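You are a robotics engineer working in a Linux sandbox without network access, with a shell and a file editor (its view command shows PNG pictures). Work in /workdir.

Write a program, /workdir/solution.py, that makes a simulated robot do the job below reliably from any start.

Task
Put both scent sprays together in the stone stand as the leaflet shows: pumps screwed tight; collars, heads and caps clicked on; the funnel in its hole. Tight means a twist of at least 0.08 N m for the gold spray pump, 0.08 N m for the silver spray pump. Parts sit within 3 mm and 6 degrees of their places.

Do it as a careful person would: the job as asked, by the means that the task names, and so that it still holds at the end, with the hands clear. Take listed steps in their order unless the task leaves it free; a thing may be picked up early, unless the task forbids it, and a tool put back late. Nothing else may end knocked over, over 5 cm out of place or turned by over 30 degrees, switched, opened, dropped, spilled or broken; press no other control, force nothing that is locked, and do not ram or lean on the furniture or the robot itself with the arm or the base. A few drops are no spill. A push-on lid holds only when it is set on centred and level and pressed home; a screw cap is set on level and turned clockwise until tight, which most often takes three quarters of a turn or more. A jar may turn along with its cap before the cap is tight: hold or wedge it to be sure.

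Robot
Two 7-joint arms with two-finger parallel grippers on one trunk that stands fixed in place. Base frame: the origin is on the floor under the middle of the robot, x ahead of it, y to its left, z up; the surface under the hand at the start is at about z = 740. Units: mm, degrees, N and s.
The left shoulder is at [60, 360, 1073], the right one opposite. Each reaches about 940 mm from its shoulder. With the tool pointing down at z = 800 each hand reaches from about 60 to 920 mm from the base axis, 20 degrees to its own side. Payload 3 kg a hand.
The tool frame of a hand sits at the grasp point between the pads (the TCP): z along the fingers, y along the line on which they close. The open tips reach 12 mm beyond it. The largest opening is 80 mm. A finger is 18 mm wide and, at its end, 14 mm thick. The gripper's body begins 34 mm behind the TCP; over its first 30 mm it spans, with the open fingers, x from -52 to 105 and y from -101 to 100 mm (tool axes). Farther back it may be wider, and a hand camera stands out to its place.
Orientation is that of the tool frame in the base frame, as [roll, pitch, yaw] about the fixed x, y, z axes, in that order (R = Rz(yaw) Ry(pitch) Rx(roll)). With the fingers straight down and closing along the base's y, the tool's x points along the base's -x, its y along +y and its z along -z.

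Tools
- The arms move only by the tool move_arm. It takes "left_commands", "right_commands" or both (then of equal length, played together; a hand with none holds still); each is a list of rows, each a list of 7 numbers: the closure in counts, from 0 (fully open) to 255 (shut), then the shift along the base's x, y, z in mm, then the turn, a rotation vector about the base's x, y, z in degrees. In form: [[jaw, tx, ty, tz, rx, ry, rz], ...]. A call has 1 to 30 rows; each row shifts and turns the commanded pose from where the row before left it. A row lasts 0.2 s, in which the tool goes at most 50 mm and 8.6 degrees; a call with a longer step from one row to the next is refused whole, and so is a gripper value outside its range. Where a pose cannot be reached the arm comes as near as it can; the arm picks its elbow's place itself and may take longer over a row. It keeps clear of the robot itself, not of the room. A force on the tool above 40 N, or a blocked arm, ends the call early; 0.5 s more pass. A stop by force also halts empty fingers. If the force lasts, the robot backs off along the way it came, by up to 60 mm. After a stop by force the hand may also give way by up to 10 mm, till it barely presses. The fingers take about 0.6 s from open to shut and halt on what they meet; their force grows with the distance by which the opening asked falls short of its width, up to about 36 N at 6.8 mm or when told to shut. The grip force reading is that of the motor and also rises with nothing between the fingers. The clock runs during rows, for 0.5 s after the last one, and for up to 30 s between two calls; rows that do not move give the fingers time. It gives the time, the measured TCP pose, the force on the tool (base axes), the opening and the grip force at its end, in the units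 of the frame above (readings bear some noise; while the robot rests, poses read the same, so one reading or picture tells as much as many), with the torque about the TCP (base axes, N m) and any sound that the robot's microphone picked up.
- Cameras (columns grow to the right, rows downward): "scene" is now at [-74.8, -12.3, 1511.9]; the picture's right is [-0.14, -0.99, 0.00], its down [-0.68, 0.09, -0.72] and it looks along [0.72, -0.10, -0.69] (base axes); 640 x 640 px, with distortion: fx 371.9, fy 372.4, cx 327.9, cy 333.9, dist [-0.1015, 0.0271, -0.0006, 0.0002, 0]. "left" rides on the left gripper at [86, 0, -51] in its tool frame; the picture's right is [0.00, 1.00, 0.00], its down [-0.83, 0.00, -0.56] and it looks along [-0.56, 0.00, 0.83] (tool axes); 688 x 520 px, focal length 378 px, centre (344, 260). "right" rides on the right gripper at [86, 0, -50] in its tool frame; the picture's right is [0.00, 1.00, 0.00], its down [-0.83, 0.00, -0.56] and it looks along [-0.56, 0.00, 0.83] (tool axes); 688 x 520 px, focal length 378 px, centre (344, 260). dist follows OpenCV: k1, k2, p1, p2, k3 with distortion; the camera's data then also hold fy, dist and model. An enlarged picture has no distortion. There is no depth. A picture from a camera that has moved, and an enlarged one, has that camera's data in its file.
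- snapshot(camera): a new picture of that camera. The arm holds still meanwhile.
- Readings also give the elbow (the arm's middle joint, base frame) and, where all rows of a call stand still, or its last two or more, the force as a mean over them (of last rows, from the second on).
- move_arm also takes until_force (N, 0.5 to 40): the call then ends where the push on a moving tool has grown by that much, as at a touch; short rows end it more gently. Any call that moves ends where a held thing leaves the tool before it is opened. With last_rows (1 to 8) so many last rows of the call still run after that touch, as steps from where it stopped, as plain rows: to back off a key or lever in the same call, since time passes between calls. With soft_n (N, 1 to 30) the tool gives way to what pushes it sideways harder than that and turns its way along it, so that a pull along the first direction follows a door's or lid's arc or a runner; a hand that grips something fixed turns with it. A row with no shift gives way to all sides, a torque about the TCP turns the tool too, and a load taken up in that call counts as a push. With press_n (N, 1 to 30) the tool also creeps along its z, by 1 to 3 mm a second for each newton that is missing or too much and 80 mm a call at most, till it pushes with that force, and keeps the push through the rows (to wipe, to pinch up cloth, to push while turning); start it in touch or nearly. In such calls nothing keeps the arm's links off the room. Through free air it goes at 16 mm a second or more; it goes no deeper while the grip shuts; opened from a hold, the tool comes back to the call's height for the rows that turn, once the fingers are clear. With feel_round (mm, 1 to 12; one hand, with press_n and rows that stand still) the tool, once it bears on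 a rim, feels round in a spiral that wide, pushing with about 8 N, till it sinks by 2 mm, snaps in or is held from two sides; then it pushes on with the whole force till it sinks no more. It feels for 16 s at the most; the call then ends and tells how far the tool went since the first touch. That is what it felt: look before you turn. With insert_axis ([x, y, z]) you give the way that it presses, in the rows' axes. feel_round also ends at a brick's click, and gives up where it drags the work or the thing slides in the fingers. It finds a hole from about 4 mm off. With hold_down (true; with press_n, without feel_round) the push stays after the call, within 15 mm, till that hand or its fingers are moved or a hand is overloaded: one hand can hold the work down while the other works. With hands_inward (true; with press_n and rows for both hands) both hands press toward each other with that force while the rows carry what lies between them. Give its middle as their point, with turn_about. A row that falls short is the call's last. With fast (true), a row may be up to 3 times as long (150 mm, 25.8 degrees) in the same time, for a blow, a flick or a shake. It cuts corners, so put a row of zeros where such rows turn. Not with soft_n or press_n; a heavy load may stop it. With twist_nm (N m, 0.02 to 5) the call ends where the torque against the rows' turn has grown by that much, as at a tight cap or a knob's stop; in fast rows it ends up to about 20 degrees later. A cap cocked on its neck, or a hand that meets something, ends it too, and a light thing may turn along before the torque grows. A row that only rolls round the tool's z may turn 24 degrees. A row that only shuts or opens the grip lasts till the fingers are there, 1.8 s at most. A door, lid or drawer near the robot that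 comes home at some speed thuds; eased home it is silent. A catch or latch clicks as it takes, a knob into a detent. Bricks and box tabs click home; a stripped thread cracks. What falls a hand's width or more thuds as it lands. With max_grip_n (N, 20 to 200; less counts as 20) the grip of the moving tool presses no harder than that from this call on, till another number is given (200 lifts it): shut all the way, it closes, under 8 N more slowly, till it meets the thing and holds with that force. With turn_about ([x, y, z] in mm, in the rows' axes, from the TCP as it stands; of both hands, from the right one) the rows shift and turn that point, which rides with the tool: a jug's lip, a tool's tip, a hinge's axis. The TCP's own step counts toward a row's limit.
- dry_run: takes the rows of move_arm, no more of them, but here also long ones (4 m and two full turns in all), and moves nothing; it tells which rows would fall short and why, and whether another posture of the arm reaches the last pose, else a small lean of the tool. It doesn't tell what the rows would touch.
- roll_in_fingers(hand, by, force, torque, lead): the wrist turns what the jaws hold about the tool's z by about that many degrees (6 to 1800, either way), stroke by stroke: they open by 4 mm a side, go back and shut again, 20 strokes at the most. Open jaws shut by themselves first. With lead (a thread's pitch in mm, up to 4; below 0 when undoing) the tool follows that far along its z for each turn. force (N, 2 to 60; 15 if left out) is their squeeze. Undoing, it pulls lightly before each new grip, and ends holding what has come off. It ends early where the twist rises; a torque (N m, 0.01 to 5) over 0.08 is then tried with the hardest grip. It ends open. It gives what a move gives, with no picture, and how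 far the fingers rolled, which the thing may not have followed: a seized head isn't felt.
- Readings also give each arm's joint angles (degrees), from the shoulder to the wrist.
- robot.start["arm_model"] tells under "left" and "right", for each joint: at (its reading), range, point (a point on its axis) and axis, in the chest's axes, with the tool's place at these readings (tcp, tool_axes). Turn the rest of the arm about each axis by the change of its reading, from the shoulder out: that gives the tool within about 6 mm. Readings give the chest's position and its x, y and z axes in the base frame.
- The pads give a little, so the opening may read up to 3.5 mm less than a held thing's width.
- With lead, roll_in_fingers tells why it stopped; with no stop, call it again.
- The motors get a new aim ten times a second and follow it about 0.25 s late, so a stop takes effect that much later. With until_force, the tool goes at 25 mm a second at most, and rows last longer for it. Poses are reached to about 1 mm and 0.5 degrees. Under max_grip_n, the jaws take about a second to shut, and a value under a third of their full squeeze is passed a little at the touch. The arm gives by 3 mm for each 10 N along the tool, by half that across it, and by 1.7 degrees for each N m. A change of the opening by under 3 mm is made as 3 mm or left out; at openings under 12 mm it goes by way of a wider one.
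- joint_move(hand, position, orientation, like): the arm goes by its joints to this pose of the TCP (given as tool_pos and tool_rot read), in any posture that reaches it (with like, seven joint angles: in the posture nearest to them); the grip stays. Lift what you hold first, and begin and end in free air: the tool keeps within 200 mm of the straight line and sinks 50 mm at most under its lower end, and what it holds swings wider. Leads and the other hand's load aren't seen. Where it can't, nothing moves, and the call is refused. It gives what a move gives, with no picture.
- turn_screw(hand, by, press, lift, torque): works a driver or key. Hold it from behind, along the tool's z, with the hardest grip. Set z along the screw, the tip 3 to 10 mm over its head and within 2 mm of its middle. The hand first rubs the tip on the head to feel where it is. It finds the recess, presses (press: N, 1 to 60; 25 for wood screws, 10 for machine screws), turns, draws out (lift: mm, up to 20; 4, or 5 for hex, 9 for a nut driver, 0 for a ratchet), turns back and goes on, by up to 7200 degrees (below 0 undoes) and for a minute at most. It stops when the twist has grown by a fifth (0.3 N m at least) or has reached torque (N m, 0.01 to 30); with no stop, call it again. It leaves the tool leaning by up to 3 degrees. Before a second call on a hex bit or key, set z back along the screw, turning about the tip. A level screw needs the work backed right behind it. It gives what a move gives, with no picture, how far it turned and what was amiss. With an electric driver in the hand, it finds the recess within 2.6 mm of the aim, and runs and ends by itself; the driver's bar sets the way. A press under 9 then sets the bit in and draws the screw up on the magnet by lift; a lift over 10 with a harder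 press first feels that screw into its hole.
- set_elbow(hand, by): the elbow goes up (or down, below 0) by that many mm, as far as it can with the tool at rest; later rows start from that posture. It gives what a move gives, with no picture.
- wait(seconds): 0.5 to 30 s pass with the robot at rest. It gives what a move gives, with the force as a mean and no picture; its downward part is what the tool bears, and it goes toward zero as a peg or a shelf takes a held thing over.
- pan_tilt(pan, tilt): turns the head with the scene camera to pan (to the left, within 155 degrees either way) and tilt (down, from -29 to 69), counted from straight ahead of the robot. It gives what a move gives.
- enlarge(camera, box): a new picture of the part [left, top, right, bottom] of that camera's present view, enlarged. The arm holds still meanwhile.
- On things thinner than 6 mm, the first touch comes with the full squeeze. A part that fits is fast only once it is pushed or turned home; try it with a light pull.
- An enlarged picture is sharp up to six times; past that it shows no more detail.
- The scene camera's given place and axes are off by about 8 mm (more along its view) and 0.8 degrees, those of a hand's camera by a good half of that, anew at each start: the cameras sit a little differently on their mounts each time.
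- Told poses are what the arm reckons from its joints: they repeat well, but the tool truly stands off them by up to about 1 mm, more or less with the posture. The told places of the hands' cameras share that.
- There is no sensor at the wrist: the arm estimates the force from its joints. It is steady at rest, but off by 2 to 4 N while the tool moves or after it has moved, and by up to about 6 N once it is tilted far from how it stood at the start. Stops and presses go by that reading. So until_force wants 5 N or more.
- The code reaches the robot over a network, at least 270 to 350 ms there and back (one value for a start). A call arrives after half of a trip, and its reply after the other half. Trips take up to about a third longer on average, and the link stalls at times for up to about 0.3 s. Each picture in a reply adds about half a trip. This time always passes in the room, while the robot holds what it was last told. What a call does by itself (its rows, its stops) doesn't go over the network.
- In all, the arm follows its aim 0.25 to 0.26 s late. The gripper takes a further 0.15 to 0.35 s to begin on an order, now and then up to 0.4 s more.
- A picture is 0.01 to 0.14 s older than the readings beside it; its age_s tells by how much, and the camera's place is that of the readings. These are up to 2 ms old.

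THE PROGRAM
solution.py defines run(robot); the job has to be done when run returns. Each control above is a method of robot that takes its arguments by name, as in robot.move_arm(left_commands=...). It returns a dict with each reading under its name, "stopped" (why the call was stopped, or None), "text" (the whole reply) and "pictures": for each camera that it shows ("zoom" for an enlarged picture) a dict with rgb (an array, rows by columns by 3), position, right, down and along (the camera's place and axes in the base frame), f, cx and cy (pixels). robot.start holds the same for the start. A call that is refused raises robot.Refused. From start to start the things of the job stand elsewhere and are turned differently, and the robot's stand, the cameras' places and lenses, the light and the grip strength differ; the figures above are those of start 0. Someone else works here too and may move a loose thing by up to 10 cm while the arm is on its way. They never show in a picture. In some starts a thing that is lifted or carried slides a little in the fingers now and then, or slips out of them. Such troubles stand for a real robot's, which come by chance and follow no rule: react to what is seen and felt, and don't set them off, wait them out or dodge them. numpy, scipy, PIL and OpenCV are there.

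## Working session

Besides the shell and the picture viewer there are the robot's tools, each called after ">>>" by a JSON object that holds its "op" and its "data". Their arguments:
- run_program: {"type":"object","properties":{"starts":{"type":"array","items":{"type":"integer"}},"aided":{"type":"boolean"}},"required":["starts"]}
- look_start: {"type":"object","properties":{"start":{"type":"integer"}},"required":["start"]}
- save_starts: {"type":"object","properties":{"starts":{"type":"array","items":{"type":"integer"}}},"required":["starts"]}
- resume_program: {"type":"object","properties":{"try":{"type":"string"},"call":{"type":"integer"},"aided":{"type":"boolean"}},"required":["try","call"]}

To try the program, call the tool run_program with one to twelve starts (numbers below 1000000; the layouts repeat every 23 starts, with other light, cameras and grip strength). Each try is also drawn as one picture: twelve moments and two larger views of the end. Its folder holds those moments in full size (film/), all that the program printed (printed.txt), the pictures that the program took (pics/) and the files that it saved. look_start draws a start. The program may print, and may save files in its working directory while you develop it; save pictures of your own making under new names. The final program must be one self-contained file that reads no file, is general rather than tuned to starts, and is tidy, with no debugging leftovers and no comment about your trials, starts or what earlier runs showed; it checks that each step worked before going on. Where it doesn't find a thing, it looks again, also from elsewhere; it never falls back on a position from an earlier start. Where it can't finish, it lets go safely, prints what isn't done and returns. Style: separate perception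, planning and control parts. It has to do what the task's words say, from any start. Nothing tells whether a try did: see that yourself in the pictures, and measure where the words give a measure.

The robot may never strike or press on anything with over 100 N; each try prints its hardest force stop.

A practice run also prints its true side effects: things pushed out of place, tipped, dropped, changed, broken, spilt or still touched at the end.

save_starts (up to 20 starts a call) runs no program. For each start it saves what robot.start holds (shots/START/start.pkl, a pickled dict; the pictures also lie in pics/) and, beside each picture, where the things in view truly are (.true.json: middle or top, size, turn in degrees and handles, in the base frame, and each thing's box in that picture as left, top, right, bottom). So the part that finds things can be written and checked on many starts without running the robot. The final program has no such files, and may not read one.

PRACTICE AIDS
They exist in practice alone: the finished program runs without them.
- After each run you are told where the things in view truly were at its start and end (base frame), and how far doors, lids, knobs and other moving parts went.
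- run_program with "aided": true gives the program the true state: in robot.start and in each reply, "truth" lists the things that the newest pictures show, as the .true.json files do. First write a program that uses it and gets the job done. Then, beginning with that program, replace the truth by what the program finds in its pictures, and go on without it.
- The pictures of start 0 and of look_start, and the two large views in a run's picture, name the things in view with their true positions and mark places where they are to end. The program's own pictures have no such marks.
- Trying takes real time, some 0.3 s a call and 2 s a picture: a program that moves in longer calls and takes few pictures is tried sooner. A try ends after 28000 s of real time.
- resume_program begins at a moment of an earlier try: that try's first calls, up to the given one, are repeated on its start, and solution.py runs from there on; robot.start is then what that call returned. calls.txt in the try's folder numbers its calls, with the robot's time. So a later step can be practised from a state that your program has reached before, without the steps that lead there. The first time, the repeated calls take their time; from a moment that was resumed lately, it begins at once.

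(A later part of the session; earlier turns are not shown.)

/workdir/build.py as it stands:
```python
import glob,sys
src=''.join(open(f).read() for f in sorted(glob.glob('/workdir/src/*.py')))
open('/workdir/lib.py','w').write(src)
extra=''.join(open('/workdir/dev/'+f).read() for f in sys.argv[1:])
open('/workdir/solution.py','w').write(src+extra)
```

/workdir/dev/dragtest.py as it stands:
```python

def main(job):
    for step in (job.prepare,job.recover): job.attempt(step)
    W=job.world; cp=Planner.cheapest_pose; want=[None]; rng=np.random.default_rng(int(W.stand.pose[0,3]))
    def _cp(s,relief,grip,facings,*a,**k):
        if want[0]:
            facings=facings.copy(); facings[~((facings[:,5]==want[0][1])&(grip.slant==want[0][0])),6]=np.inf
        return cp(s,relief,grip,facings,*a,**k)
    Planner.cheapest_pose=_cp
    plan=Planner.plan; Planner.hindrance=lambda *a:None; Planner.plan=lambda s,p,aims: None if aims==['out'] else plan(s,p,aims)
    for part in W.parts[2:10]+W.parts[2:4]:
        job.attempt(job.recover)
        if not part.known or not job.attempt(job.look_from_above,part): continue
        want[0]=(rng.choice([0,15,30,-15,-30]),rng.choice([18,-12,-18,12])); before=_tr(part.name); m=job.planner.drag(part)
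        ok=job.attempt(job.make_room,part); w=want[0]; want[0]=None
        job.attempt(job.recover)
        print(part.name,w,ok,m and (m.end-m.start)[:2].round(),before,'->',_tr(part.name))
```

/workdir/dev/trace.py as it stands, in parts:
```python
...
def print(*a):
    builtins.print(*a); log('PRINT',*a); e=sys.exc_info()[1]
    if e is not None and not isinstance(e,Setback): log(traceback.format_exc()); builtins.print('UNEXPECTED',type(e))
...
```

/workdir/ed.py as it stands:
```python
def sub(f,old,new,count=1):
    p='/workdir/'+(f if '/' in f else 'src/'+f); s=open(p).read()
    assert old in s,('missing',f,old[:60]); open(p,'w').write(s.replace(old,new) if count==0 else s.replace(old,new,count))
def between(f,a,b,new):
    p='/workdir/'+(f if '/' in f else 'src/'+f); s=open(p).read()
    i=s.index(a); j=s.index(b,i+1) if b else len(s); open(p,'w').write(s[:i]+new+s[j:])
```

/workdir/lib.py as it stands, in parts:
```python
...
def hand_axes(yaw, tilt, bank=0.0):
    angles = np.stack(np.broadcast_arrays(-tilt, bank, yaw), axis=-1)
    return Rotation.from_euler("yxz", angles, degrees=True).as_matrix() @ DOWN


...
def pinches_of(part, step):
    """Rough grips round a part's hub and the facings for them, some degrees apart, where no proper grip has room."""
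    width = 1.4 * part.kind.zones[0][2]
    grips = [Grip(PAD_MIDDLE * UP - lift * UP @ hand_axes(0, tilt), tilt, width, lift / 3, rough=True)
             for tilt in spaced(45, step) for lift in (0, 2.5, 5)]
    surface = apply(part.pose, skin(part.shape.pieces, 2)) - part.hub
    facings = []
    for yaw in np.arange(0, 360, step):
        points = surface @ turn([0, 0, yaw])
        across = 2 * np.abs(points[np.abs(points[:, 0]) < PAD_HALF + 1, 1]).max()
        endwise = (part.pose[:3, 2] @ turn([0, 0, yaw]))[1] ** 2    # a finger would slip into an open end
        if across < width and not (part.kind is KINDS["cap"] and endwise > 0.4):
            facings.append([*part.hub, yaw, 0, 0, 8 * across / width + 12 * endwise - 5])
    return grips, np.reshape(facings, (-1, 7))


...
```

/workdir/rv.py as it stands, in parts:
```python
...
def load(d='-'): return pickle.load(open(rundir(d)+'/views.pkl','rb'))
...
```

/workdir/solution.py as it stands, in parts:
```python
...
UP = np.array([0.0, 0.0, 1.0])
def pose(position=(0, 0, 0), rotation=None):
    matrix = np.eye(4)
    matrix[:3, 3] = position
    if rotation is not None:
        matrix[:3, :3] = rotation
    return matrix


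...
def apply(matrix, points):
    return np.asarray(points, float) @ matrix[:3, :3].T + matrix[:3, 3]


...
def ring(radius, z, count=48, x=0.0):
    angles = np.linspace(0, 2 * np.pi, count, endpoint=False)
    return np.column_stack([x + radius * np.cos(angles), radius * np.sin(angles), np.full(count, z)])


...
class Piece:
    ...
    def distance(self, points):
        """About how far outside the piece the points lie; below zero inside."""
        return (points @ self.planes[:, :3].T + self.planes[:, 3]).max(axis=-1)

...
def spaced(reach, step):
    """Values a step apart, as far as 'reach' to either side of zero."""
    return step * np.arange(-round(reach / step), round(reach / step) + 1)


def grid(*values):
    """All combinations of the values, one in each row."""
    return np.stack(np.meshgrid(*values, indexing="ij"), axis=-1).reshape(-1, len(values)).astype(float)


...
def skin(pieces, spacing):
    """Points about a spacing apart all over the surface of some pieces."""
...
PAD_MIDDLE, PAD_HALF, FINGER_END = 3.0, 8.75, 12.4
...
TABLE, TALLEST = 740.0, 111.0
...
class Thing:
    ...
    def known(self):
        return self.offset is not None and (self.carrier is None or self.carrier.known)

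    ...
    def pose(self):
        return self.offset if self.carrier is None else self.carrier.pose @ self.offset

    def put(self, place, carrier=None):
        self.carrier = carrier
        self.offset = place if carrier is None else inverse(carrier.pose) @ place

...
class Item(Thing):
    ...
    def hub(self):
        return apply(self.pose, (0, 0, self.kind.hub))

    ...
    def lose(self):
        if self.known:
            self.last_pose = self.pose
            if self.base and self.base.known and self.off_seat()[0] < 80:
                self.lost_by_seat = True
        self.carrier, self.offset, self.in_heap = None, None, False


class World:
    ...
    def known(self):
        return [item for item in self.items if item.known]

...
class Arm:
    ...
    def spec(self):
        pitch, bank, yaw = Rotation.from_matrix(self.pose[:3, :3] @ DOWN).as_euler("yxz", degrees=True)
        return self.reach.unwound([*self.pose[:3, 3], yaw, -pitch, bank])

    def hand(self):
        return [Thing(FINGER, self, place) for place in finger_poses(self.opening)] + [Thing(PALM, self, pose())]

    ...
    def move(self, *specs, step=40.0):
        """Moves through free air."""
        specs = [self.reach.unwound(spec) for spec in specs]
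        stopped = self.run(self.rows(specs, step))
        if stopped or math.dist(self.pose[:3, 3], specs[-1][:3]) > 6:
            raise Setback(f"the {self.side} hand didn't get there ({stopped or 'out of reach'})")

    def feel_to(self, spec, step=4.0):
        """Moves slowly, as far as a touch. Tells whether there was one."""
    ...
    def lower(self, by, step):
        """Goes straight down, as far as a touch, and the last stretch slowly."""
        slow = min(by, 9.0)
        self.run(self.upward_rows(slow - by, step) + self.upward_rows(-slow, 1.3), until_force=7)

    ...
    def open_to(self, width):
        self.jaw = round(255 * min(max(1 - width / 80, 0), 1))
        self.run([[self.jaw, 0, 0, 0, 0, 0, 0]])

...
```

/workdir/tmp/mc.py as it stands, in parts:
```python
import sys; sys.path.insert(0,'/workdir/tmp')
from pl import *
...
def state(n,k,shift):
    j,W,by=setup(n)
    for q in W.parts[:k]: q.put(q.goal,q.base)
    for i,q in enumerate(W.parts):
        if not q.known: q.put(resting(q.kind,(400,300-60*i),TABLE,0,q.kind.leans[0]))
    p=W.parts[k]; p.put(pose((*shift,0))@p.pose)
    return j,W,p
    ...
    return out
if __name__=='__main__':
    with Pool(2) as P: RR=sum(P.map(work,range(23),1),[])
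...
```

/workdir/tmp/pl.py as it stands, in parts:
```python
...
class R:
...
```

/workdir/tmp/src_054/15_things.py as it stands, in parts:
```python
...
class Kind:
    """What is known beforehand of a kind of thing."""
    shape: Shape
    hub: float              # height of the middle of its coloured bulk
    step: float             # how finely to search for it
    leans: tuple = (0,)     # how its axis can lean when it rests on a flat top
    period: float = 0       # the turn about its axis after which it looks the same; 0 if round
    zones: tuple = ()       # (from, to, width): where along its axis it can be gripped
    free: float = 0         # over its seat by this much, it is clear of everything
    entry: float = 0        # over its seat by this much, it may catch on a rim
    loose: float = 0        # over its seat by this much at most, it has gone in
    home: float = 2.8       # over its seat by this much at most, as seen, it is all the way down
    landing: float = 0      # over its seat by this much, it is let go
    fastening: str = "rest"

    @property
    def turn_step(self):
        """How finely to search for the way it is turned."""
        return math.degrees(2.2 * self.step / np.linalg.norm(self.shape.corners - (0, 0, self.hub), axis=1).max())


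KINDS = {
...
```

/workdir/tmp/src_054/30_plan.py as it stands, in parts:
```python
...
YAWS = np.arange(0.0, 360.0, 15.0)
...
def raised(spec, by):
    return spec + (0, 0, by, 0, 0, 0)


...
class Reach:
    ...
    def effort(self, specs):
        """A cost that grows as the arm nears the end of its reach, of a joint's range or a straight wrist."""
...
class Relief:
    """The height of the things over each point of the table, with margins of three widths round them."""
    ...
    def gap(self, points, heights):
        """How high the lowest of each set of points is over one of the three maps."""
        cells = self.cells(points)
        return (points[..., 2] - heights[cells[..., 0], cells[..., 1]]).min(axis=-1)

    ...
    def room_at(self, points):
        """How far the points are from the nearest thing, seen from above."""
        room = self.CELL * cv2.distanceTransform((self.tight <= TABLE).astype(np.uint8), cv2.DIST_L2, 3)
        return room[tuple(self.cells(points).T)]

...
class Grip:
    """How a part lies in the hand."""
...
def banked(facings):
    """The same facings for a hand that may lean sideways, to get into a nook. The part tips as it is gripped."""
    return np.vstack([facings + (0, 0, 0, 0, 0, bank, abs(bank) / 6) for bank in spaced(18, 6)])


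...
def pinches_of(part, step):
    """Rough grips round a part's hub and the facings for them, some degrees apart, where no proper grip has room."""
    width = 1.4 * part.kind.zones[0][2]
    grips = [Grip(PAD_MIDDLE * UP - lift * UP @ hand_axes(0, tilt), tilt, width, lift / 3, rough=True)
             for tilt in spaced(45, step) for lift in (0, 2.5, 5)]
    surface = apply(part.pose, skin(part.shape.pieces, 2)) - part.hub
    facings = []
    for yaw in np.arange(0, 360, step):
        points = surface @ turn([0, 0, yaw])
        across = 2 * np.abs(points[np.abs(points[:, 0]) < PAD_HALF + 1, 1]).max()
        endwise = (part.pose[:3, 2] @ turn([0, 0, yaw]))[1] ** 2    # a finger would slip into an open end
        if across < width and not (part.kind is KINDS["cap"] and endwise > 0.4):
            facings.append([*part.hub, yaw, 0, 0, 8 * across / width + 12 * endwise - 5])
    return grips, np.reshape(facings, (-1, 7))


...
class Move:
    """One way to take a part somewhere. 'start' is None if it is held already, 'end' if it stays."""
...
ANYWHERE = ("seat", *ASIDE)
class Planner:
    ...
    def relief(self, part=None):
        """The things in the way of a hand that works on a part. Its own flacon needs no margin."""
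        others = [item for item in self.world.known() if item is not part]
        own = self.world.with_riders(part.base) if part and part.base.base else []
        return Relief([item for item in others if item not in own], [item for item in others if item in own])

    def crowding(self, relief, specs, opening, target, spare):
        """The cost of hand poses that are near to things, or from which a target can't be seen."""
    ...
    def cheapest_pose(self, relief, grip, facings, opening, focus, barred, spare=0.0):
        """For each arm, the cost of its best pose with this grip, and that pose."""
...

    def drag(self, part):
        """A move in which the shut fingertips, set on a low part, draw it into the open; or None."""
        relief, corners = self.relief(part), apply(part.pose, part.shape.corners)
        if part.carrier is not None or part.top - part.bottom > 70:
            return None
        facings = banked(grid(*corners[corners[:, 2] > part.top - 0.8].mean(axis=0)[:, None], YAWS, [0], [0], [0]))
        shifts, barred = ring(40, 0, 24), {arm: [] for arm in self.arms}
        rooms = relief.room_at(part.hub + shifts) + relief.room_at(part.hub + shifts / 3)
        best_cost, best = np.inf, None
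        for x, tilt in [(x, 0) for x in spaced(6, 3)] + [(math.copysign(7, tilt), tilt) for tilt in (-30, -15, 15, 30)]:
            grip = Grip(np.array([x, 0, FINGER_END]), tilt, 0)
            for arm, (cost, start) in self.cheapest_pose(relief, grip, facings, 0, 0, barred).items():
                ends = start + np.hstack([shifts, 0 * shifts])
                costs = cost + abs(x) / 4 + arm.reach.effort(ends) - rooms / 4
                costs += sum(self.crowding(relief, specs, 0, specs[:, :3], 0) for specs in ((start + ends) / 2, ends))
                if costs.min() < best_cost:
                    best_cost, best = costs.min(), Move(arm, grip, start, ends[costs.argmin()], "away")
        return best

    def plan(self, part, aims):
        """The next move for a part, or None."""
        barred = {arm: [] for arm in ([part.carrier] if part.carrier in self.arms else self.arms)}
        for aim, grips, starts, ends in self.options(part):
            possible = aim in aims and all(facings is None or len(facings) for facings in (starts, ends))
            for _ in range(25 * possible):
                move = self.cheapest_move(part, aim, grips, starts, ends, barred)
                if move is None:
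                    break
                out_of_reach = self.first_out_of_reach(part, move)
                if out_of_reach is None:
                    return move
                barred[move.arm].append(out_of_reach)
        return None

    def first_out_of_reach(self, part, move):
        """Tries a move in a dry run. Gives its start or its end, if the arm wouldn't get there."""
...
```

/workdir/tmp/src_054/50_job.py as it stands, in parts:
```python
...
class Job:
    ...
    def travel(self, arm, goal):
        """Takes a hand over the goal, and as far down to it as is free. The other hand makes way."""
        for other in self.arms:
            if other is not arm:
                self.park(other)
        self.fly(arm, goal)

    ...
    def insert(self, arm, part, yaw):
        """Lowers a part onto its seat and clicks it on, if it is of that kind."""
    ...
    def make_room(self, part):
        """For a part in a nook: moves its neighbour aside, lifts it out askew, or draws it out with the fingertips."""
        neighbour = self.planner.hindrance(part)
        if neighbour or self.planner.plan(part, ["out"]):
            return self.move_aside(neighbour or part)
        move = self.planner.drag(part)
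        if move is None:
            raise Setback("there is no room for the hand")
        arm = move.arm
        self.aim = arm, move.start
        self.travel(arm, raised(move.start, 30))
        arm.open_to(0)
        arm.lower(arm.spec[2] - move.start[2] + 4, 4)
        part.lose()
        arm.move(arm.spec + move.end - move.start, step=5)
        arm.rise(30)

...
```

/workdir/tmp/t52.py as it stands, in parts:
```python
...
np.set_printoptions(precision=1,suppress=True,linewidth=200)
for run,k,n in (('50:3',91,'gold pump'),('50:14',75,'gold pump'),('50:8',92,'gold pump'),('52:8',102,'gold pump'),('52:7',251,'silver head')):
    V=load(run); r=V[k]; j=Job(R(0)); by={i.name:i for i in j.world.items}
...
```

```bash
cd /workdir && python3 - <<'E'
from ed import *
between('src/30_plan.py','    def drag(self, part):','    def plan(self, part, aims):','''    def shove(self, part):
        """A move in which the shut fingertips push a part along, into the open; or None."""
        others, everything, barred = self.relief(part), self.relief(), {arm: [] for arm in self.arms}
        surface = apply(part.pose, skin(part.shape.pieces, 4))
        behind, best_cost, best = part.kind.zones[0][2] / 2 + 21, np.inf, None
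        for way, tilt in itertools.product(ring(1, 0, 12), spaced(30, 15)):
            grip, shift = Grip(FINGER_END * UP, tilt, 0), (behind + 15) * np.append(way, (0, 0, 0))
            tip = (part.hub - behind * way)[:2, None]
            facings = banked(grid(*tip, part.bottom + np.array([5, 10]), YAWS, [0], [0], [0]))
            for specs in (grip.specs(facings) + shift / 2, grip.specs(facings) + shift):
                facings[:, 6] += self.crowding(others, specs, 0, specs[:, :3], 0)
            jammed = np.mean([others.gap((surface + far * way)[:, None], others.tight) < -2 for far in (10, 20, 35)])
            for arm, (cost, start) in self.cheapest_pose(everything, grip, facings, 0, 0, barred).items():
                cost += arm.reach.effort(start + shift[None])[0] + 100 * jammed
                cost -= min(others.room_at(part.hub + 35 * way), 80) / 4
                if cost < best_cost:
                    best_cost, best = cost, Move(arm, grip, start, start + shift, "away")
        return best

''')
sub('src/50_job.py','''        move = self.planner.drag(part)
''','''        move = self.planner.shove(part) if part.carrier is None else None
''')
sub('src/50_job.py','''        self.travel(arm, raised(move.start, 30))
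        arm.open_to(0)
        arm.lower(arm.spec[2] - move.start[2] + 4, 4)
        part.lose()
        arm.move(arm.spec + move.end - move.start, step=5)
''','''        self.travel(arm, raised(move.start, 30))
        arm.open_to(0)
        part.lose()
        if not arm.feel_to(move.start):
            arm.feel_to(move.end, step=3)
''')
sub('src/50_job.py','or draws it out with the fingertips','or shoves it out with the fingertips')
E
python3 build.py; awk 'length>120' solution.py; cd tmp; cat > mc7.py <<'E'
from mc import *
sys.path.insert(0,'/workdir')
import rv
np.set_printoptions(precision=0,suppress=True,linewidth=200)
RR=[r for r in pickle.load(open('mc6.pkl','rb')) if r[3]=='NONE']
RR+=[('50:3',91,'gold pump'),('50:14',75,'gold pump'),('50:8',92,'gold pump'),('52:8',102,'gold pump'),('52:7',251,'silver head')]
def work(c):
    if len(c)==4:
        j,W,p=state(c[0],c[1],(0,0)); p.put(c[2])
    else:
        r=rv.load(c[0])[c[1]]; j=Job(R0); W=j.world; by={i.name:i for i in W.items}
        for i in W.items: P,k=r['world'][i.name]; i.put(P,by.get(k))
        p=by[c[2]]
    loc=lambda:apply(inverse(W.stand.pose),p.hub)
    out=[c[0],p.name,p.hub,loc()]
    for _ in range(3):
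        t=time.time(); m=j.planner.shove(p); t=time.time()-t
        if m is None: out.append('NO SHOVE'); break
        way=(m.end-m.start)[:3]; way/=np.linalg.norm(way)
        P=pose(36*way)@p.pose; hub=apply(P,p.kind.hub*UP); on=W.stand.shape.pieces[0].distance(apply(inverse(W.stand.pose),(*hub[:2],750)))<0
        if not on: P=pose((TABLE-p.bottom)*UP)@P
        p.put(P); R=Relief([],[i for i in W.known() if i is not p]); jam=R.gap(apply(p.pose,skin(p.shape.pieces,4))[:,None],R.tight)<-2
        out+=['|',m.arm.side[0],m.start[3:],loc(),f'jam{jam.mean():.2f}' if jam.any() else '']
        n=j.planner.plan(p,(*ANYWHERE,'out'))
        if n: out.append(n.aim); break
    print(*out,f'{t:.0f}s',flush=True)
if __name__=='__main__':
    with Pool(2) as P: P.map(work,RR,1)
E
OMP_NUM_THREADS=1 timeout 570 python3 mc7.py
```

```text
9 silver pump [695. 176. 776.] [-16.  20.  37.] | l [30.  0. -6.] [-19.  56.  11.]  stopover 3s
9 gold head [697. 165. 775.] [-20.   9.  35.] NO SHOVE 3s
5 gold head [ 433. -126.  747.] [ 40. -52.   7.] | l [-165.  -30.    0.] [  4. -52.   7.]  | l [-165.  -30.   -6.] [ 40. -52.   7.]  | l [-165.  -30.    0.] [  4. -52.   7.]  4s
10 pink flacon [574. 264. 757.] [-46.  56.  17.] NO SHOVE 4s
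9 blue cap [696. 221. 757.] [ 4. 60. 18.] | l [-60.  15.   0.] [-32.  57.  18.]  | l [-90.  30.   0.] [-68.  55.  18.] jam0.02 | l [-75.  30.   0.] [-104.   52.   18.] jam0.03 stopover 4s
10 funnel [595. 239. 781.] [-25.  31.  41.] | l [ 90. -30.   6.] [11. 31. 41.] jam0.03 out 4s
15 blue flacon [734. 219. 783.] [-22.  31.  43.] | l [-45.  30. -12.] [-22.  -5.  43.] jam0.26 seat 3s
16 gold pump [762. -67. 776.] [-56.  30.  37.] NO SHOVE 3s
16 silver head [774.  -7. 773.] [-61. -30.  33.] | l [-90.  30.  12.] [-97. -34.   7.] jam0.29 NO SHOVE 2s
13 gold head [837.  67. 747.] [-151.   20.    8.] | l [-15.  15.  -6.] [-174.   -8.    8.]  | l [-15.  15.   0.] [-151.   20.    8.]  | l [-15.  15.  -6.] [-174.   -8.    8.]  6s
16 red cap [744.  33. 757.] [-27. -67.  17.] | l [-135.   15.   12.] [  9. -63.  17.]  | l [-90.  30.   0.] [ 45. -59.  17.]  | l [-30.  15.   0.] [  9. -63.  17.]  7s
20 silver head [ 613. -135.  775.] [-7. -4. 35.] NO SHOVE 3s
21 funnel [499.  51. 781.] [-21. -25.  41.] NO SHOVE 4s
50:3 gold pump [510.  69. 777.] [-23. -21.  38.] NO SHOVE 2s
50:14 gold pump [786.  27. 750.] [-144.   61.   12.] NO SHOVE 4s
50:8 gold pump [792.  52. 776.] [-82.   6.  33.] NO SHOVE 6s
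52:8 gold pump [803.  17. 749.] [-103.   39.    7.] NO SHOVE 5s
52:7 silver head [901. 121. 747.] [-379. -116.    7.] NO SHOVE 5s
17 gold head [672. 105. 747.] [-35.  54.   7.] | l [ 0. 15.  0.] [-71.  52.   7.]  | r [165. -30.   0.] [-107.   49.    7.]  | l [15. 15.  0.] [-137.   29.    7.]  out 7s
```

```bash
cd /workdir && cp src/30_plan.py tmp/plan_shove.py && cp src/50_job.py tmp/job_shove.py && cp tmp/src_054/30_plan.py tmp/src_054/50_job.py src/ && python3 - <<'E'
from ed import *
sub('src/30_plan.py','for lift in (0, 2.5, 5)]','for lift in (0, 2.5, 5, 7)]')
between('src/30_plan.py','    def drag(self, part):','    def plan(self, part, aims):','''    def drag(self, part):
        """A move in which the shut fingertips, set on a low part, draw it into the open; or None."""
        relief, corners = self.relief(part), apply(part.pose, part.shape.corners)
        if part.carrier is not None or part.top - part.bottom > 70:
            return None
        crown = corners[corners[:, 2] > part.top - 0.8].mean(axis=0)
        shifts, barred = ring(40, 0, 24), {arm: [] for arm in self.arms}
        rooms = relief.room_at(part.hub + shifts) + relief.room_at(part.hub + shifts / 3)
        best_cost, best = np.inf, None
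        for x, tilt, bank in grid(spaced(6, 3), spaced(30, 15), spaced(18, 9)):
            # It is the fingertips' lowest corner that bears on the part.
            grip = Grip(np.array([7 * np.sign(tilt) or x, 13 * np.sign(bank), FINGER_END]), tilt, 0)
            facings = grid(*crown[:, None], YAWS, [0], [bank], [abs(x) / 4 + abs(bank) / 3])
            for arm, (cost, start) in self.cheapest_pose(relief, grip, facings, 0, 0, barred).items():
                ends = start + np.hstack([shifts, 0 * shifts])
                costs = cost + arm.reach.effort(ends) - rooms / 4
                costs += sum(self.crowding(relief, specs, 0, specs[:, :3], 0) for specs in ((start + ends) / 2, ends))
                if costs.min() < best_cost:
                    best_cost, best = costs.min(), Move(arm, grip, start, ends[costs.argmin()], "away")
        return best

''')
E
python3 build.py; awk 'length>120' solution.py; cd tmp; python3 -c "
import sys; sys.path.insert(0,'/workdir')
from lib import *
print(hand_axes(0,15,18)[2])"; sed 's/planner.shove/planner.drag/; s/    for _ in range(3):/    first=j.planner.plan(p,(*ANYWHERE,"out")); out.append(first and first.aim)\n    for _ in range(0 if first else 3):/' mc7.py > mc8.py
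```

```text
[-0.24615154  0.30901699 -0.91865005]
```

```bash
cd /workdir && sed -i 's/or x, 13 \* np.sign(bank)/or x, -13 * np.sign(bank)/' src/30_plan.py && python3 build.py && cd tmp && OMP_NUM_THREADS=1 timeout 570 python3 mc8.py
```

```text
5 gold head [ 433. -126.  747.] [ 40. -52.   7.] None | l [-120.  -15.   -9.] [ 40. -88.   7.]  away 1s
9 silver pump [695. 176. 776.] [-16.  20.  37.] None | l [-90.   0.   0.] [-19.  56.  11.]  stopover 2s
9 blue cap [696. 221. 757.] [ 4. 60. 18.] None | l [-60.  15.   0.] [ 1. 96. 18.]  away 2s
10 pink flacon [574. 264. 757.] [-46.  56.  17.] None | l [-60.   0.   0.] [-55.  91.  17.]  seat 2s
9 gold head [697. 165. 775.] [-20.   9.  35.] None | l [15.  0.  0.] [-13.  44.   9.]  NO SHOVE 2s
10 funnel [595. 239. 781.] [-25.  31.  41.] None NO SHOVE 2s
13 gold head [837.  67. 747.] [-151.   20.    8.] None | l [ 0. 15. -9.] [-147.  -16.    8.]  away 3s
15 blue flacon [734. 219. 783.] [-22.  31.  43.] None | l [-60.   0.   0.] [-4. 62. 17.] jam0.06 | l [-60.   0.   0.] [30. 72. 17.]  out 2s
16 silver head [774.  -7. 773.] [-61. -30.  33.] None | l [ 45.   0. -18.] [-57. -66.   7.]  out 1s
16 gold pump [762. -67. 776.] [-56.  30.  37.] None | r [30. 15. -9.] [-77.  59.  11.] jam0.05 NO SHOVE 2s
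16 red cap [744.  33. 757.] [-27. -67.  17.] None | l [-75.  15.   0.] [ -23. -103.   17.]  away 2s
17 gold head [672. 105. 747.] [-35.  54.   7.] None | l [15. 15.  9.] [-28.  90.   7.]  away 3s
21 funnel [499.  51. 781.] [-21. -25.  41.] None NO SHOVE 1s
20 silver head [ 613. -135.  775.] [-7. -4. 35.] None | r [90.  0.  0.] [ -2. -40.   9.] jam0.33 NO SHOVE 1s
50:3 gold pump [510.  69. 777.] [-23. -21.  38.] None | r [30.  0.  0.] [-23. -57.  36.]  seat 1s
50:14 gold pump [786.  27. 750.] [-144.   61.   12.] None | l [-45.  30.   9.] [-159.   28.   12.]  away 1s
50:8 gold pump [792.  52. 776.] [-82.   6.  33.] None | l [-195.  -15.    0.] [-105.   33.    8.] jam0.08 NO SHOVE 1s
52:8 gold pump [803.  17. 749.] [-103.   39.    7.] None | l [-195.  -15.    9.] [-109.   74.    9.]  out 2s
52:7 silver head [901. 121. 747.] [-379. -116.    7.] None NO SHOVE 1s
```

```bash
cd /workdir && sed -i 's/rng.choice(\[18,-12,-18,12\])/rng.choice([18,-9,-18,9,0])/; s/w=want\[0\]/w=np.array(want[0])/' dev/dragtest.py && python3 build.py trace.py dragtest.py
```

```text
(no output)
```

>>> {"op": "run_program", "data": {"starts": [3,8,10], "aided": true}}

```text
start 3: the program ran to its end; ended at 425 s after 237 calls; force stops 0; side effects: none; picture: runs/055_start3/film.png
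truly, at the start (base frame, mm): stone stand middle [520.0, 100.0, 753.0], turned 31.0 degrees; pink flacon middle [591.0, 332.0, 777.0], turned 6.0 degrees; blue flacon middle [730.0, 351.0, 777.0], turned 168.0 degrees; little funnel middle [735.0, -225.0, 800.0], turned -90.0 degrees; gold spray pump middle [597.0, -111.0, 751.0], turned 27.0 degrees; gold collar middle [687.0, 69.0, 747.0], turned -34.0 degrees; gold spray head middle [758.0, 133.0, 748.0], turned -117.0 degrees; red flacon cap middle [666.0, -214.0, 758.0], turned 51.0 degrees; silver spray pump middle [456.0, -86.0, 751.0], turned 21.0 degrees; silver collar middle [494.0, 307.0, 747.0], turned -7.0 degrees; silver spray head middle [737.0, 7.0, 748.0], turned -38.0 degrees; blue flacon cap middle [670.0, -313.0, 758.0], turned 61.0 degrees; scent spray leaflet middle [939.0, 57.0, 873.0], turned -91.0 degrees
truly, at the end (base frame, mm): stone stand middle [520.0, 100.0, 753.0], turned 31.0 degrees; pink flacon middle [591.0, 332.0, 777.0], turned 6.0 degrees; blue flacon middle [730.0, 351.0, 777.0], turned 168.0 degrees; little funnel middle [735.0, -225.0, 800.0], turned -90.0 degrees; gold spray pump middle [596.0, -109.0, 750.0], turned 117.0 degrees; gold collar middle [682.0, 67.0, 747.0], turned -29.0 degrees; gold spray head middle [738.0, 140.0, 747.0], turned -149.0 degrees; red flacon cap middle [654.0, -214.0, 758.0], turned 51.0 degrees; silver spray pump middle [461.0, -85.0, 750.0], turned -64.0 degrees; silver collar middle [464.0, 291.0, 747.0], turned -9.0 degrees; blue flacon cap middle [669.0, -316.0, 758.0], turned 58.0 degrees
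gold pump [-15  18] True [28. 28.] T[597.0, -111.0] [740.0, 761.0] tilt90 -> T[596.0, -108.0] [737.0, 763.0] tilt90
silver pump [15 18] True [-35. -20.] T[456.0, -86.0] [740.0, 761.0] tilt90 -> T[458.0, -89.0] [737.0, 763.0] tilt90
gold collar [ 15 -18] True [-35. -20.] T[687.0, 69.0] [740.0, 755.0] tilt0 -> T[682.0, 67.0] [740.0, 755.0] tilt0
silver collar [-15 -18] True [-35. -20.] T[494.0, 307.0] [740.0, 755.0] tilt0 -> T[464.0, 291.0] [740.0, 755.0] tilt0
gold head [ 0 -9] True [-20.  35.] T[758.0, 133.0] [740.0, 756.0] tilt0 -> T[738.0, 140.0] [739.0, 755.0] tilt90
silver head [15  0] True [ 35. -20.] T[737.0, 7.0] [740.0, 756.0] tilt0 -> T[738.0, 7.0] [740.0, 756.0] tilt0
red cap [  0 -18] True [-40.   0.] T[666.0, -214.0] [740.0, 777.0] tilt0 -> T[654.0, -214.0] [740.0, 777.0] tilt0
blue cap [30 18] True [  0. -40.] T[670.0, -313.0] [740.0, 777.0] tilt0 -> T[669.0, -316.0] [740.0, 777.0] tilt0
gold pump [15 -9] True [28. 28.] T[596.0, -108.0] [737.0, 763.0] tilt90 -> T[596.0, -109.0] [737.0, 763.0] tilt90
silver pump [ 0 18] True [-35. -20.] T[458.0, -89.0] [737.0, 763.0] tilt90 -> T[461.0, -85.0] [737.0, 763.0] tilt90

start 8: the program ran to its end; ended at 382 s after 223 calls; force stops 0; side effects: none; picture: runs/055_start8/film.png
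truly, at the start (base frame, mm): stone stand middle [711.0, 71.0, 753.0], turned 171.0 degrees; pink flacon middle [596.0, 232.0, 777.0], turned 72.0 degrees; blue flacon middle [733.0, 296.0, 777.0], turned 102.0 degrees; little funnel middle [735.0, -225.0, 800.0], turned -90.0 degrees; gold spray pump middle [518.0, 71.0, 751.0], turned -146.0 degrees; gold collar middle [438.0, 232.0, 747.0], turned 109.0 degrees; gold spray head middle [518.0, 284.0, 748.0], turned 38.0 degrees; red flacon cap middle [626.0, -237.0, 758.0], turned 92.0 degrees; silver spray pump middle [567.0, -45.0, 751.0], turned -103.0 degrees; silver collar middle [790.0, 233.0, 747.0], turned -36.0 degrees; silver spray head middle [738.0, 164.0, 748.0], turned -110.0 degrees; blue flacon cap middle [780.0, -71.0, 758.0], turned -5.0 degrees
truly, at the end (base frame, mm): stone stand middle [711.0, 71.0, 753.0], turned 171.0 degrees; pink flacon middle [596.0, 232.0, 777.0], turned 72.0 degrees; blue flacon middle [733.0, 296.0, 777.0], turned 102.0 degrees; little funnel middle [735.0, -225.0, 800.0], turned -90.0 degrees; gold spray pump middle [513.0, 76.0, 750.0], turned 129.0 degrees; gold collar middle [432.0, 233.0, 747.0], turned 132.0 degrees; gold spray head middle [504.0, 294.0, 747.0], turned 15.0 degrees; red flacon cap middle [626.0, -237.0, 758.0], turned 92.0 degrees; silver spray pump middle [570.0, -46.0, 750.0], turned -13.0 degrees; silver collar middle [794.0, 235.0, 747.0], turned -21.0 degrees; silver spray head middle [738.0, 164.0, 748.0], turned -111.0 degrees; blue flacon cap middle [778.0, -66.0, 758.0], turned -5.0 degrees
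gold pump [ 0 -9] True [-39.  10.] T[518.0, 71.0] [740.0, 761.0] tilt90 -> T[516.0, 73.0] [737.0, 763.0] tilt90
silver pump [-15  18] True [-20. -35.] T[567.0, -45.0] [740.0, 761.0] tilt90 -> T[570.0, -46.0] [737.0, 763.0] tilt90
gold collar [ 0 -9] True [-35. -20.] T[438.0, 232.0] [740.0, 755.0] tilt0 -> T[432.0, 233.0] [740.0, 755.0] tilt0
silver collar [30  9] True [-40.   0.] T[790.0, 233.0] [740.0, 755.0] tilt0 -> T[794.0, 235.0] [740.0, 755.0] tilt0
gold head [0 9] True [-10.  39.] T[518.0, 284.0] [740.0, 756.0] tilt0 -> T[504.0, 294.0] [738.0, 756.0] tilt90
silver head [15 18] True [40.  0.] T[738.0, 164.0] [740.0, 756.0] tilt0 -> T[738.0, 164.0] [740.0, 756.0] tilt0
red cap [ 0 18] True [-40.   0.] T[626.0, -237.0] [740.0, 777.0] tilt0 -> T[626.0, -237.0] [740.0, 777.0] tilt0
blue cap [  0 -18] True [-10.  39.] T[780.0, -71.0] [740.0, 777.0] tilt0 -> T[778.0, -66.0] [740.0, 777.0] tilt0
gold pump [15 -9] True [-39.  10.] T[516.0, 73.0] [737.0, 763.0] tilt90 -> T[513.0, 76.0] [735.0, 765.0] tilt90
silver pump [0 0] True [-20. -35.] T[570.0, -46.0] [737.0, 763.0] tilt90 -> T[570.0, -46.0] [737.0, 763.0] tilt90

start 10: the program ran to its end; ended at 399 s after 223 calls; force stops 0; side effects: none; picture: runs/055_start10/film.png
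truly, at the start (base frame, mm): stone stand middle [621.0, 208.0, 753.0], turned 0.0 degrees; pink flacon middle [676.0, 298.0, 777.0], turned -126.0 degrees; blue flacon middle [446.0, 204.0, 777.0], turned 56.0 degrees; little funnel middle [735.0, -175.0, 800.0], turned -90.0 degrees; gold spray pump middle [456.0, -28.0, 751.0], turned 147.0 degrees; gold collar middle [753.0, 331.0, 747.0], turned -120.0 degrees; gold spray head middle [564.0, -197.0, 748.0], turned 128.0 degrees; red flacon cap middle [657.0, -196.0, 758.0], turned -97.0 degrees; silver spray pump middle [635.0, -117.0, 751.0], turned -57.0 degrees; silver collar middle [709.0, 414.0, 747.0], turned -167.0 degrees; silver spray head middle [632.0, 24.0, 748.0], turned -111.0 degrees; blue flacon cap middle [693.0, 98.0, 758.0], turned -158.0 degrees; scent spray leaflet middle [938.0, 42.0, 873.0], turned -81.0 degrees
truly, at the end (base frame, mm): stone stand middle [621.0, 208.0, 753.0], turned 0.0 degrees; pink flacon middle [676.0, 298.0, 777.0], turned -126.0 degrees; blue flacon middle [446.0, 204.0, 777.0], turned 56.0 degrees; little funnel middle [735.0, -175.0, 800.0], turned -90.0 degrees; gold spray pump middle [451.0, -28.0, 750.0], turned -122.0 degrees; gold collar middle [769.0, 333.0, 747.0], turned -128.0 degrees; gold spray head middle [561.0, -230.0, 747.0], turned -71.0 degrees; red flacon cap middle [661.0, -192.0, 758.0], turned -103.0 degrees; silver spray pump middle [625.0, -128.0, 750.0], turned -156.0 degrees; silver collar middle [694.0, 440.0, 747.0], turned -166.0 degrees; silver spray head middle [618.0, 25.0, 747.0], turned -83.0 degrees; blue flacon cap middle [692.0, 101.0, 758.0], turned -168.0 degrees
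gold pump [-30   0] True [-35.  20.] T[456.0, -28.0] [740.0, 761.0] tilt90 -> T[451.0, -28.0] [737.0, 763.0] tilt90
silver pump [-30 -18] True [-35.  20.] T[635.0, -117.0] [740.0, 761.0] tilt90 -> T[633.0, -121.0] [737.0, 763.0] tilt90
gold collar [ 30 -18] True [40.  0.] T[753.0, 331.0] [740.0, 755.0] tilt0 -> T[769.0, 333.0] [740.0, 755.0] tilt0
silver collar [-15  18] True [-20.  35.] T[709.0, 414.0] [740.0, 755.0] tilt0 -> T[694.0, 440.0] [740.0, 755.0] tilt0
gold head [0 9] True [-39. -10.] T[564.0, -197.0] [740.0, 756.0] tilt0 -> T[561.0, -230.0] [738.0, 757.0] tilt90
silver head [15 -9] True [-39. -10.] T[632.0, 24.0] [740.0, 756.0] tilt0 -> T[618.0, 25.0] [740.0, 755.0] tilt90
red cap [-15  -9] True [-10. -39.] T[657.0, -196.0] [740.0, 777.0] tilt0 -> T[661.0, -192.0] [740.0, 777.0] tilt0
blue cap [30 18] True [ 28. -28.] T[693.0, 98.0] [740.0, 777.0] tilt0 -> T[692.0, 101.0] [740.0, 777.0] tilt0
gold pump [15  9] True [-40.   0.] T[451.0, -28.0] [737.0, 763.0] tilt90 -> T[451.0, -28.0] [737.0, 763.0] tilt90
silver pump [-30   9] True [-39.  10.] T[633.0, -121.0] [737.0, 763.0] tilt90 -> T[625.0, -128.0] [735.0, 765.0] tilt90
```

```bash
cd /workdir && cp tmp/job_shove.py src/50_job.py && python3 - <<'E'
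from ed import *
between('src/30_plan.py','    def drag(self, part):','    def plan(self, part, aims):','''    def ways_out(self, part):
        """The ways for a part to slide, each a direction and a length; first those that end with most room."""
        relief, surface, ways = self.relief(part), apply(part.pose, skin(part.shape.pieces, 4)), []
        for way, length in itertools.product(ring(1, 0, 16), (35, 70)):
            specs = grid(*(part.hub + length * way)[:2, None], [TABLE + 18], YAWS, spaced(30, 15), [0])
            costs = self.crowding(relief, specs, 1.4 * part.kind.width + self.SPREAD, specs[:, :3], 0)
            ease = np.isfinite([costs + arm.reach.effort(specs) for arm in self.arms]).any(axis=0).mean()
            passed = surface + np.linspace(8, length, 5)[:, None, None] * way
            jammed = (relief.gap(passed[:, :, None], relief.tight) < -2).mean()
            if jammed < 0.1:
                ways.append((ease - 3 * jammed, way, length))
        return [way[1:] for way in sorted(ways, key=lambda way: -way[0])]

    def shove(self, part):
        """A move in which the shut fingertips push a part from behind, into the open; or None."""
        others, everything, barred = self.relief(part), self.relief(), {arm: [] for arm in self.arms}
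        tips = grid(part.kind.width / 2 + np.array([12, 18, 24]), (part.hub[2], part.top - 3))  # how far behind, how high
        for way, length in self.ways_out(part):
            shift, moves = (length + 8) * np.append(way, (0, 0, 0)), []
            for tilt in spaced(30, 15):
                grip = Grip(FINGER_END * UP, tilt, 0)
                facings = banked(np.array([[*(part.hub - behind * way)[:2], z, yaw, 0, 0, (z - part.hub[2]) / 3]
                                           for behind, z in tips for yaw in YAWS]))
                for specs in (grip.specs(facings) + share * shift for share in (0.35, 0.7, 1)):
                    facings[:, 6] += self.crowding(others, specs, 0, specs[:, :3], 0)
                moves += [(cost + arm.reach.effort(start + shift[None])[0], Move(arm, grip, start, start + shift, "out"))
                          for arm, (cost, start) in self.cheapest_pose(everything, grip, facings, 0, 0, barred).items()]
            cost, move = min(moves, key=lambda move: move[0])
            if cost < np.inf:
                return move
        return None

''')
sub('src/30_plan.py','1.4 * part.kind.zones[0][2]','1.4 * part.kind.width')
sub('src/15_things.py','''    @property
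    def turn_step(self):''','''    @property
    def width(self):
        return self.zones[0][2]

    @property
    def turn_step(self):''')
E
python3 build.py; awk 'length>120' solution.py; cd tmp; sed -i 's/way=(m.end-m.start)\[:3\]; way\/=np.linalg.norm(way)/way=(m.end-m.start)[:3]; far=np.linalg.norm(way); way\/=far/; s/pose(36\*way)/pose((far-8)*way)/' mc7.py; OMP_NUM_THREADS=1 timeout 570 python3 mc7.py
```

```text
        tips = grid(part.kind.width / 2 + np.array([12, 18, 24]), (part.hub[2], part.top - 3))  # how far behind, how high
                moves += [(cost + arm.reach.effort(start + shift[None])[0], Move(arm, grip, start, start + shift, "out"))
9 silver pump [695. 176. 776.] [-16.  20.  37.] | l [-150.    0.    6.] [-13.  90.  11.]  stopover 2s
5 gold head [ 433. -126.  747.] [ 40. -52.   7.] | l [-165.  -30.    0.] [110. -52.   7.]  stopover 13s
9 blue cap [696. 221. 757.] [ 4. 60. 18.] | l [-75.  30.   0.] [ 34. 123.  18.]  seat 2s
9 gold head [697. 165. 775.] [-20.   9.  35.] | l [-165.    0.   18.] [-21. -26.  35.]  out 11s
10 pink flacon [574. 264. 757.] [-46.  56.  17.] | l [-60.   0.   0.] [-72. 120.  17.]  seat 2s
10 funnel [595. 239. 781.] [-25.  31.  41.] | l [-90.  30.   0.] [45. 31. 41.]  away 20s
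15 blue flacon [734. 219. 783.] [-22.  31.  43.] | l [-135.    0.    6.] [-72.  81.  17.] jam0.08 stopover 13s
13 gold head [837.  67. 747.] [-151.   20.    8.] | l [  0.  15. -12.] [-129.   47.    8.]  NO SHOVE 28s
16 silver head [774.  -7. 773.] [-61. -30.  33.] | l [-90.  30.  12.] [-96. -34.   7.] jam0.31 NO SHOVE 13s
16 gold pump [762. -67. 776.] [-56.  30.  37.] | r [ 90.  15. -12.] [-21.  34.  37.]  | r [60. 15.  0.] [-56.  30.  37.]  | r [ 90.  15. -12.] [-21.  34.  37.]  3s
16 red cap [744.  33. 757.] [-27. -67.  17.] | l [-90.  30.   0.] [ -20. -137.   17.]  stopover 2s
20 silver head [ 613. -135.  775.] [-7. -4. 35.] NO SHOVE 11s
17 gold head [672. 105. 747.] [-35.  54.   7.] | l [ 0. 15.  0.] [-105.   49.    7.]  away 18s
50:3 gold pump [510.  69. 777.] [-23. -21.  38.] | l [-150.    0.    0.] [-33. -90.  36.]  seat 3s
21 funnel [499.  51. 781.] [-21. -25.  41.] NO SHOVE 18s
50:14 gold pump [786.  27. 750.] [-144.   61.   12.] NO SHOVE 21s
50:8 gold pump [792.  52. 776.] [-82.   6.  33.] NO SHOVE 17s
52:8 gold pump [803.  17. 749.] [-103.   39.    7.] NO SHOVE 20s
52:7 silver head [901. 121. 747.] [-379. -116.    7.] NO SHOVE 21s
```

```bash
cd /workdir && python3 - <<'E'
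from ed import *
between('src/30_plan.py','    def ways_out(self, part):','    def plan(self, part, aims):','''    def ways_out(self, part):
        """The ways for a part to slide, as a direction and a length, first those that end with most room for a hand."""
        relief, surface, ways = self.relief(part), apply(part.pose, skin(part.shape.pieces, 4)), []
        for direction, length in itertools.product(ring(1, 0, 16), (35, 70)):
            specs = grid(*(part.hub + length * direction)[:2, None], [TABLE + 18], YAWS, spaced(30, 15), [0])
            costs = self.crowding(relief, specs, part.kind.width + self.SPREAD, specs[:, :3], 2)
            ease = np.isfinite([costs + arm.reach.effort(specs) for arm in self.arms]).any(axis=0).mean()
            passed = surface + np.linspace(8, length, 5)[:, None, None] * direction
            jammed = (relief.gap(passed[:, :, None], relief.tight) < -2).mean()
            if jammed < 0.1:
                ways.append((ease - 3 * jammed, direction, length))
        return [way[1:] for way in sorted(ways, key=lambda way: -way[0])]

    def shove(self, part):
        """A move in which the shut fingertips push a part from behind, into the open; or None."""
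        others, everything, barred = self.relief(part), self.relief(), {arm: [] for arm in self.arms}
        tips = grid(part.kind.width / 2 + np.array([12, 18, 24]), (part.hub[2], part.top - 3))
        for direction, length in self.ways_out(part):
            shift, best_cost, best = (length + 8) * np.append(direction, (0, 0, 0)), np.inf, None
            for grip in [Grip(FINGER_END * UP, tilt, 0) for tilt in spaced(30, 15)]:
                facings = banked(np.array([[*(part.hub - behind * direction)[:2], z, yaw, 0, 0, (z - part.bottom) / 3]
                                           for behind, z in tips for yaw in YAWS]))
                for specs in [grip.specs(facings) + share * shift for share in (0.35, 0.7, 1)]:
                    facings[:, 6] += self.crowding(others, specs, 0, specs[:, :3], 0)
                for arm, (cost, start) in self.cheapest_pose(everything, grip, facings, 0, 0, barred).items():
                    cost += arm.reach.effort(start + shift[None])[0]
                    if cost < best_cost:
                        best_cost, best = cost, Move(arm, grip, start, start + shift, "out")
            if best and self.first_out_of_reach(part, best) is None:
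                return best
        return None

''')
E
sed -i 's/planner.drag/planner.shove/; s/rng.choice(\[18,-9,-18,9,0\])/rng.choice([18,-6,-18,12,0])/; s/ m=job.planner.shove(part)//; s/m and (m.end-m.start)\[:2\].round()/_sh[-1] and (_sh[-1].start[2].round(),(_sh[-1].end-_sh[-1].start)[:2].round())/' dev/dragtest.py; sed -i '1a _sh=[None]; _wrap(Planner,"shove",lambda r,*a:_sh.append(r))' dev/dragtest.py; sed -i 's/grip.slant==want\[0\]\[0\])/grip.slant==want[0][0])\&((facings[:,2]>facings[:,2].mean())==(len(_sh)%2==0))/' dev/dragtest.py; cat dev/dragtest.py; python3 build.py; awk 'length>120' solution.py; grep -n -A22 "def make_room" src/50_job.py;  python3 build.py trace.py dragtest.py
```

```text
_sh=[None]; _wrap(Planner,"shove",lambda r,*a:_sh.append(r))
def main(job):
    for step in (job.prepare,job.recover): job.attempt(step)
    W=job.world; cp=Planner.cheapest_pose; want=[None]; rng=np.random.default_rng(int(W.stand.pose[0,3]))
    def _cp(s,relief,grip,facings,*a,**k):
        if want[0]:
            facings=facings.copy(); facings[~((facings[:,5]==want[0][1])&(grip.slant==want[0][0])&((facings[:,2]>facings[:,2].mean())==(len(_sh)%2==0))),6]=np.inf
        return cp(s,relief,grip,facings,*a,**k)
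    Planner.cheapest_pose=_cp
    plan=Planner.plan; Planner.hindrance=lambda *a:None; Planner.plan=lambda s,p,aims: None if aims==['out'] else plan(s,p,aims)
    for part in W.parts[2:10]+W.parts[2:4]:
        job.attempt(job.recover)
        if not part.known or not job.attempt(job.look_from_above,part): continue
        want[0]=(rng.choice([0,15,30,-15,-30]),rng.choice([18,-6,-18,12,0])); before=_tr(part.name);
        ok=job.attempt(job.make_room,part); w=np.array(want[0]); want[0]=None
        job.attempt(job.recover)
        print(part.name,w,ok,_sh[-1] and (_sh[-1].start[2].round(),(_sh[-1].end-_sh[-1].start)[:2].round()),before,'->',_tr(part.name))
318:    def make_room(self, part):
319-        """For a part in a nook: moves its neighbour aside, lifts it out askew, or shoves it out with the fingertips."""
320-        neighbour = self.planner.hindrance(part)
321-        if neighbour or self.planner.plan(part, ["out"]):
322-            return self.move_aside(neighbour or part)
323-        move = self.planner.shove(part) if part.carrier is None else None
324-        if move is None:
325-            raise Setback("there is no room for the hand")
326-        arm = move.arm
327-        self.aim = arm, move.start
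328-        self.travel(arm, raised(move.start, 30))
329-        arm.open_to(0)
330-        part.lose()
331-        if not arm.feel_to(move.start):
332-            arm.feel_to(move.end, step=3)
333-        arm.rise(30)
334-
335-    def advance(self, part):
336-        """Takes a part one move nearer to being fastened on its seat."""
337-        if not part.base.known:
338-            raise Setback("its seat isn't found")
339-        if not part.known or part.carrier is None and self.setbacks[part] >= 2:
340-            self.setbacks[part] = 0
```

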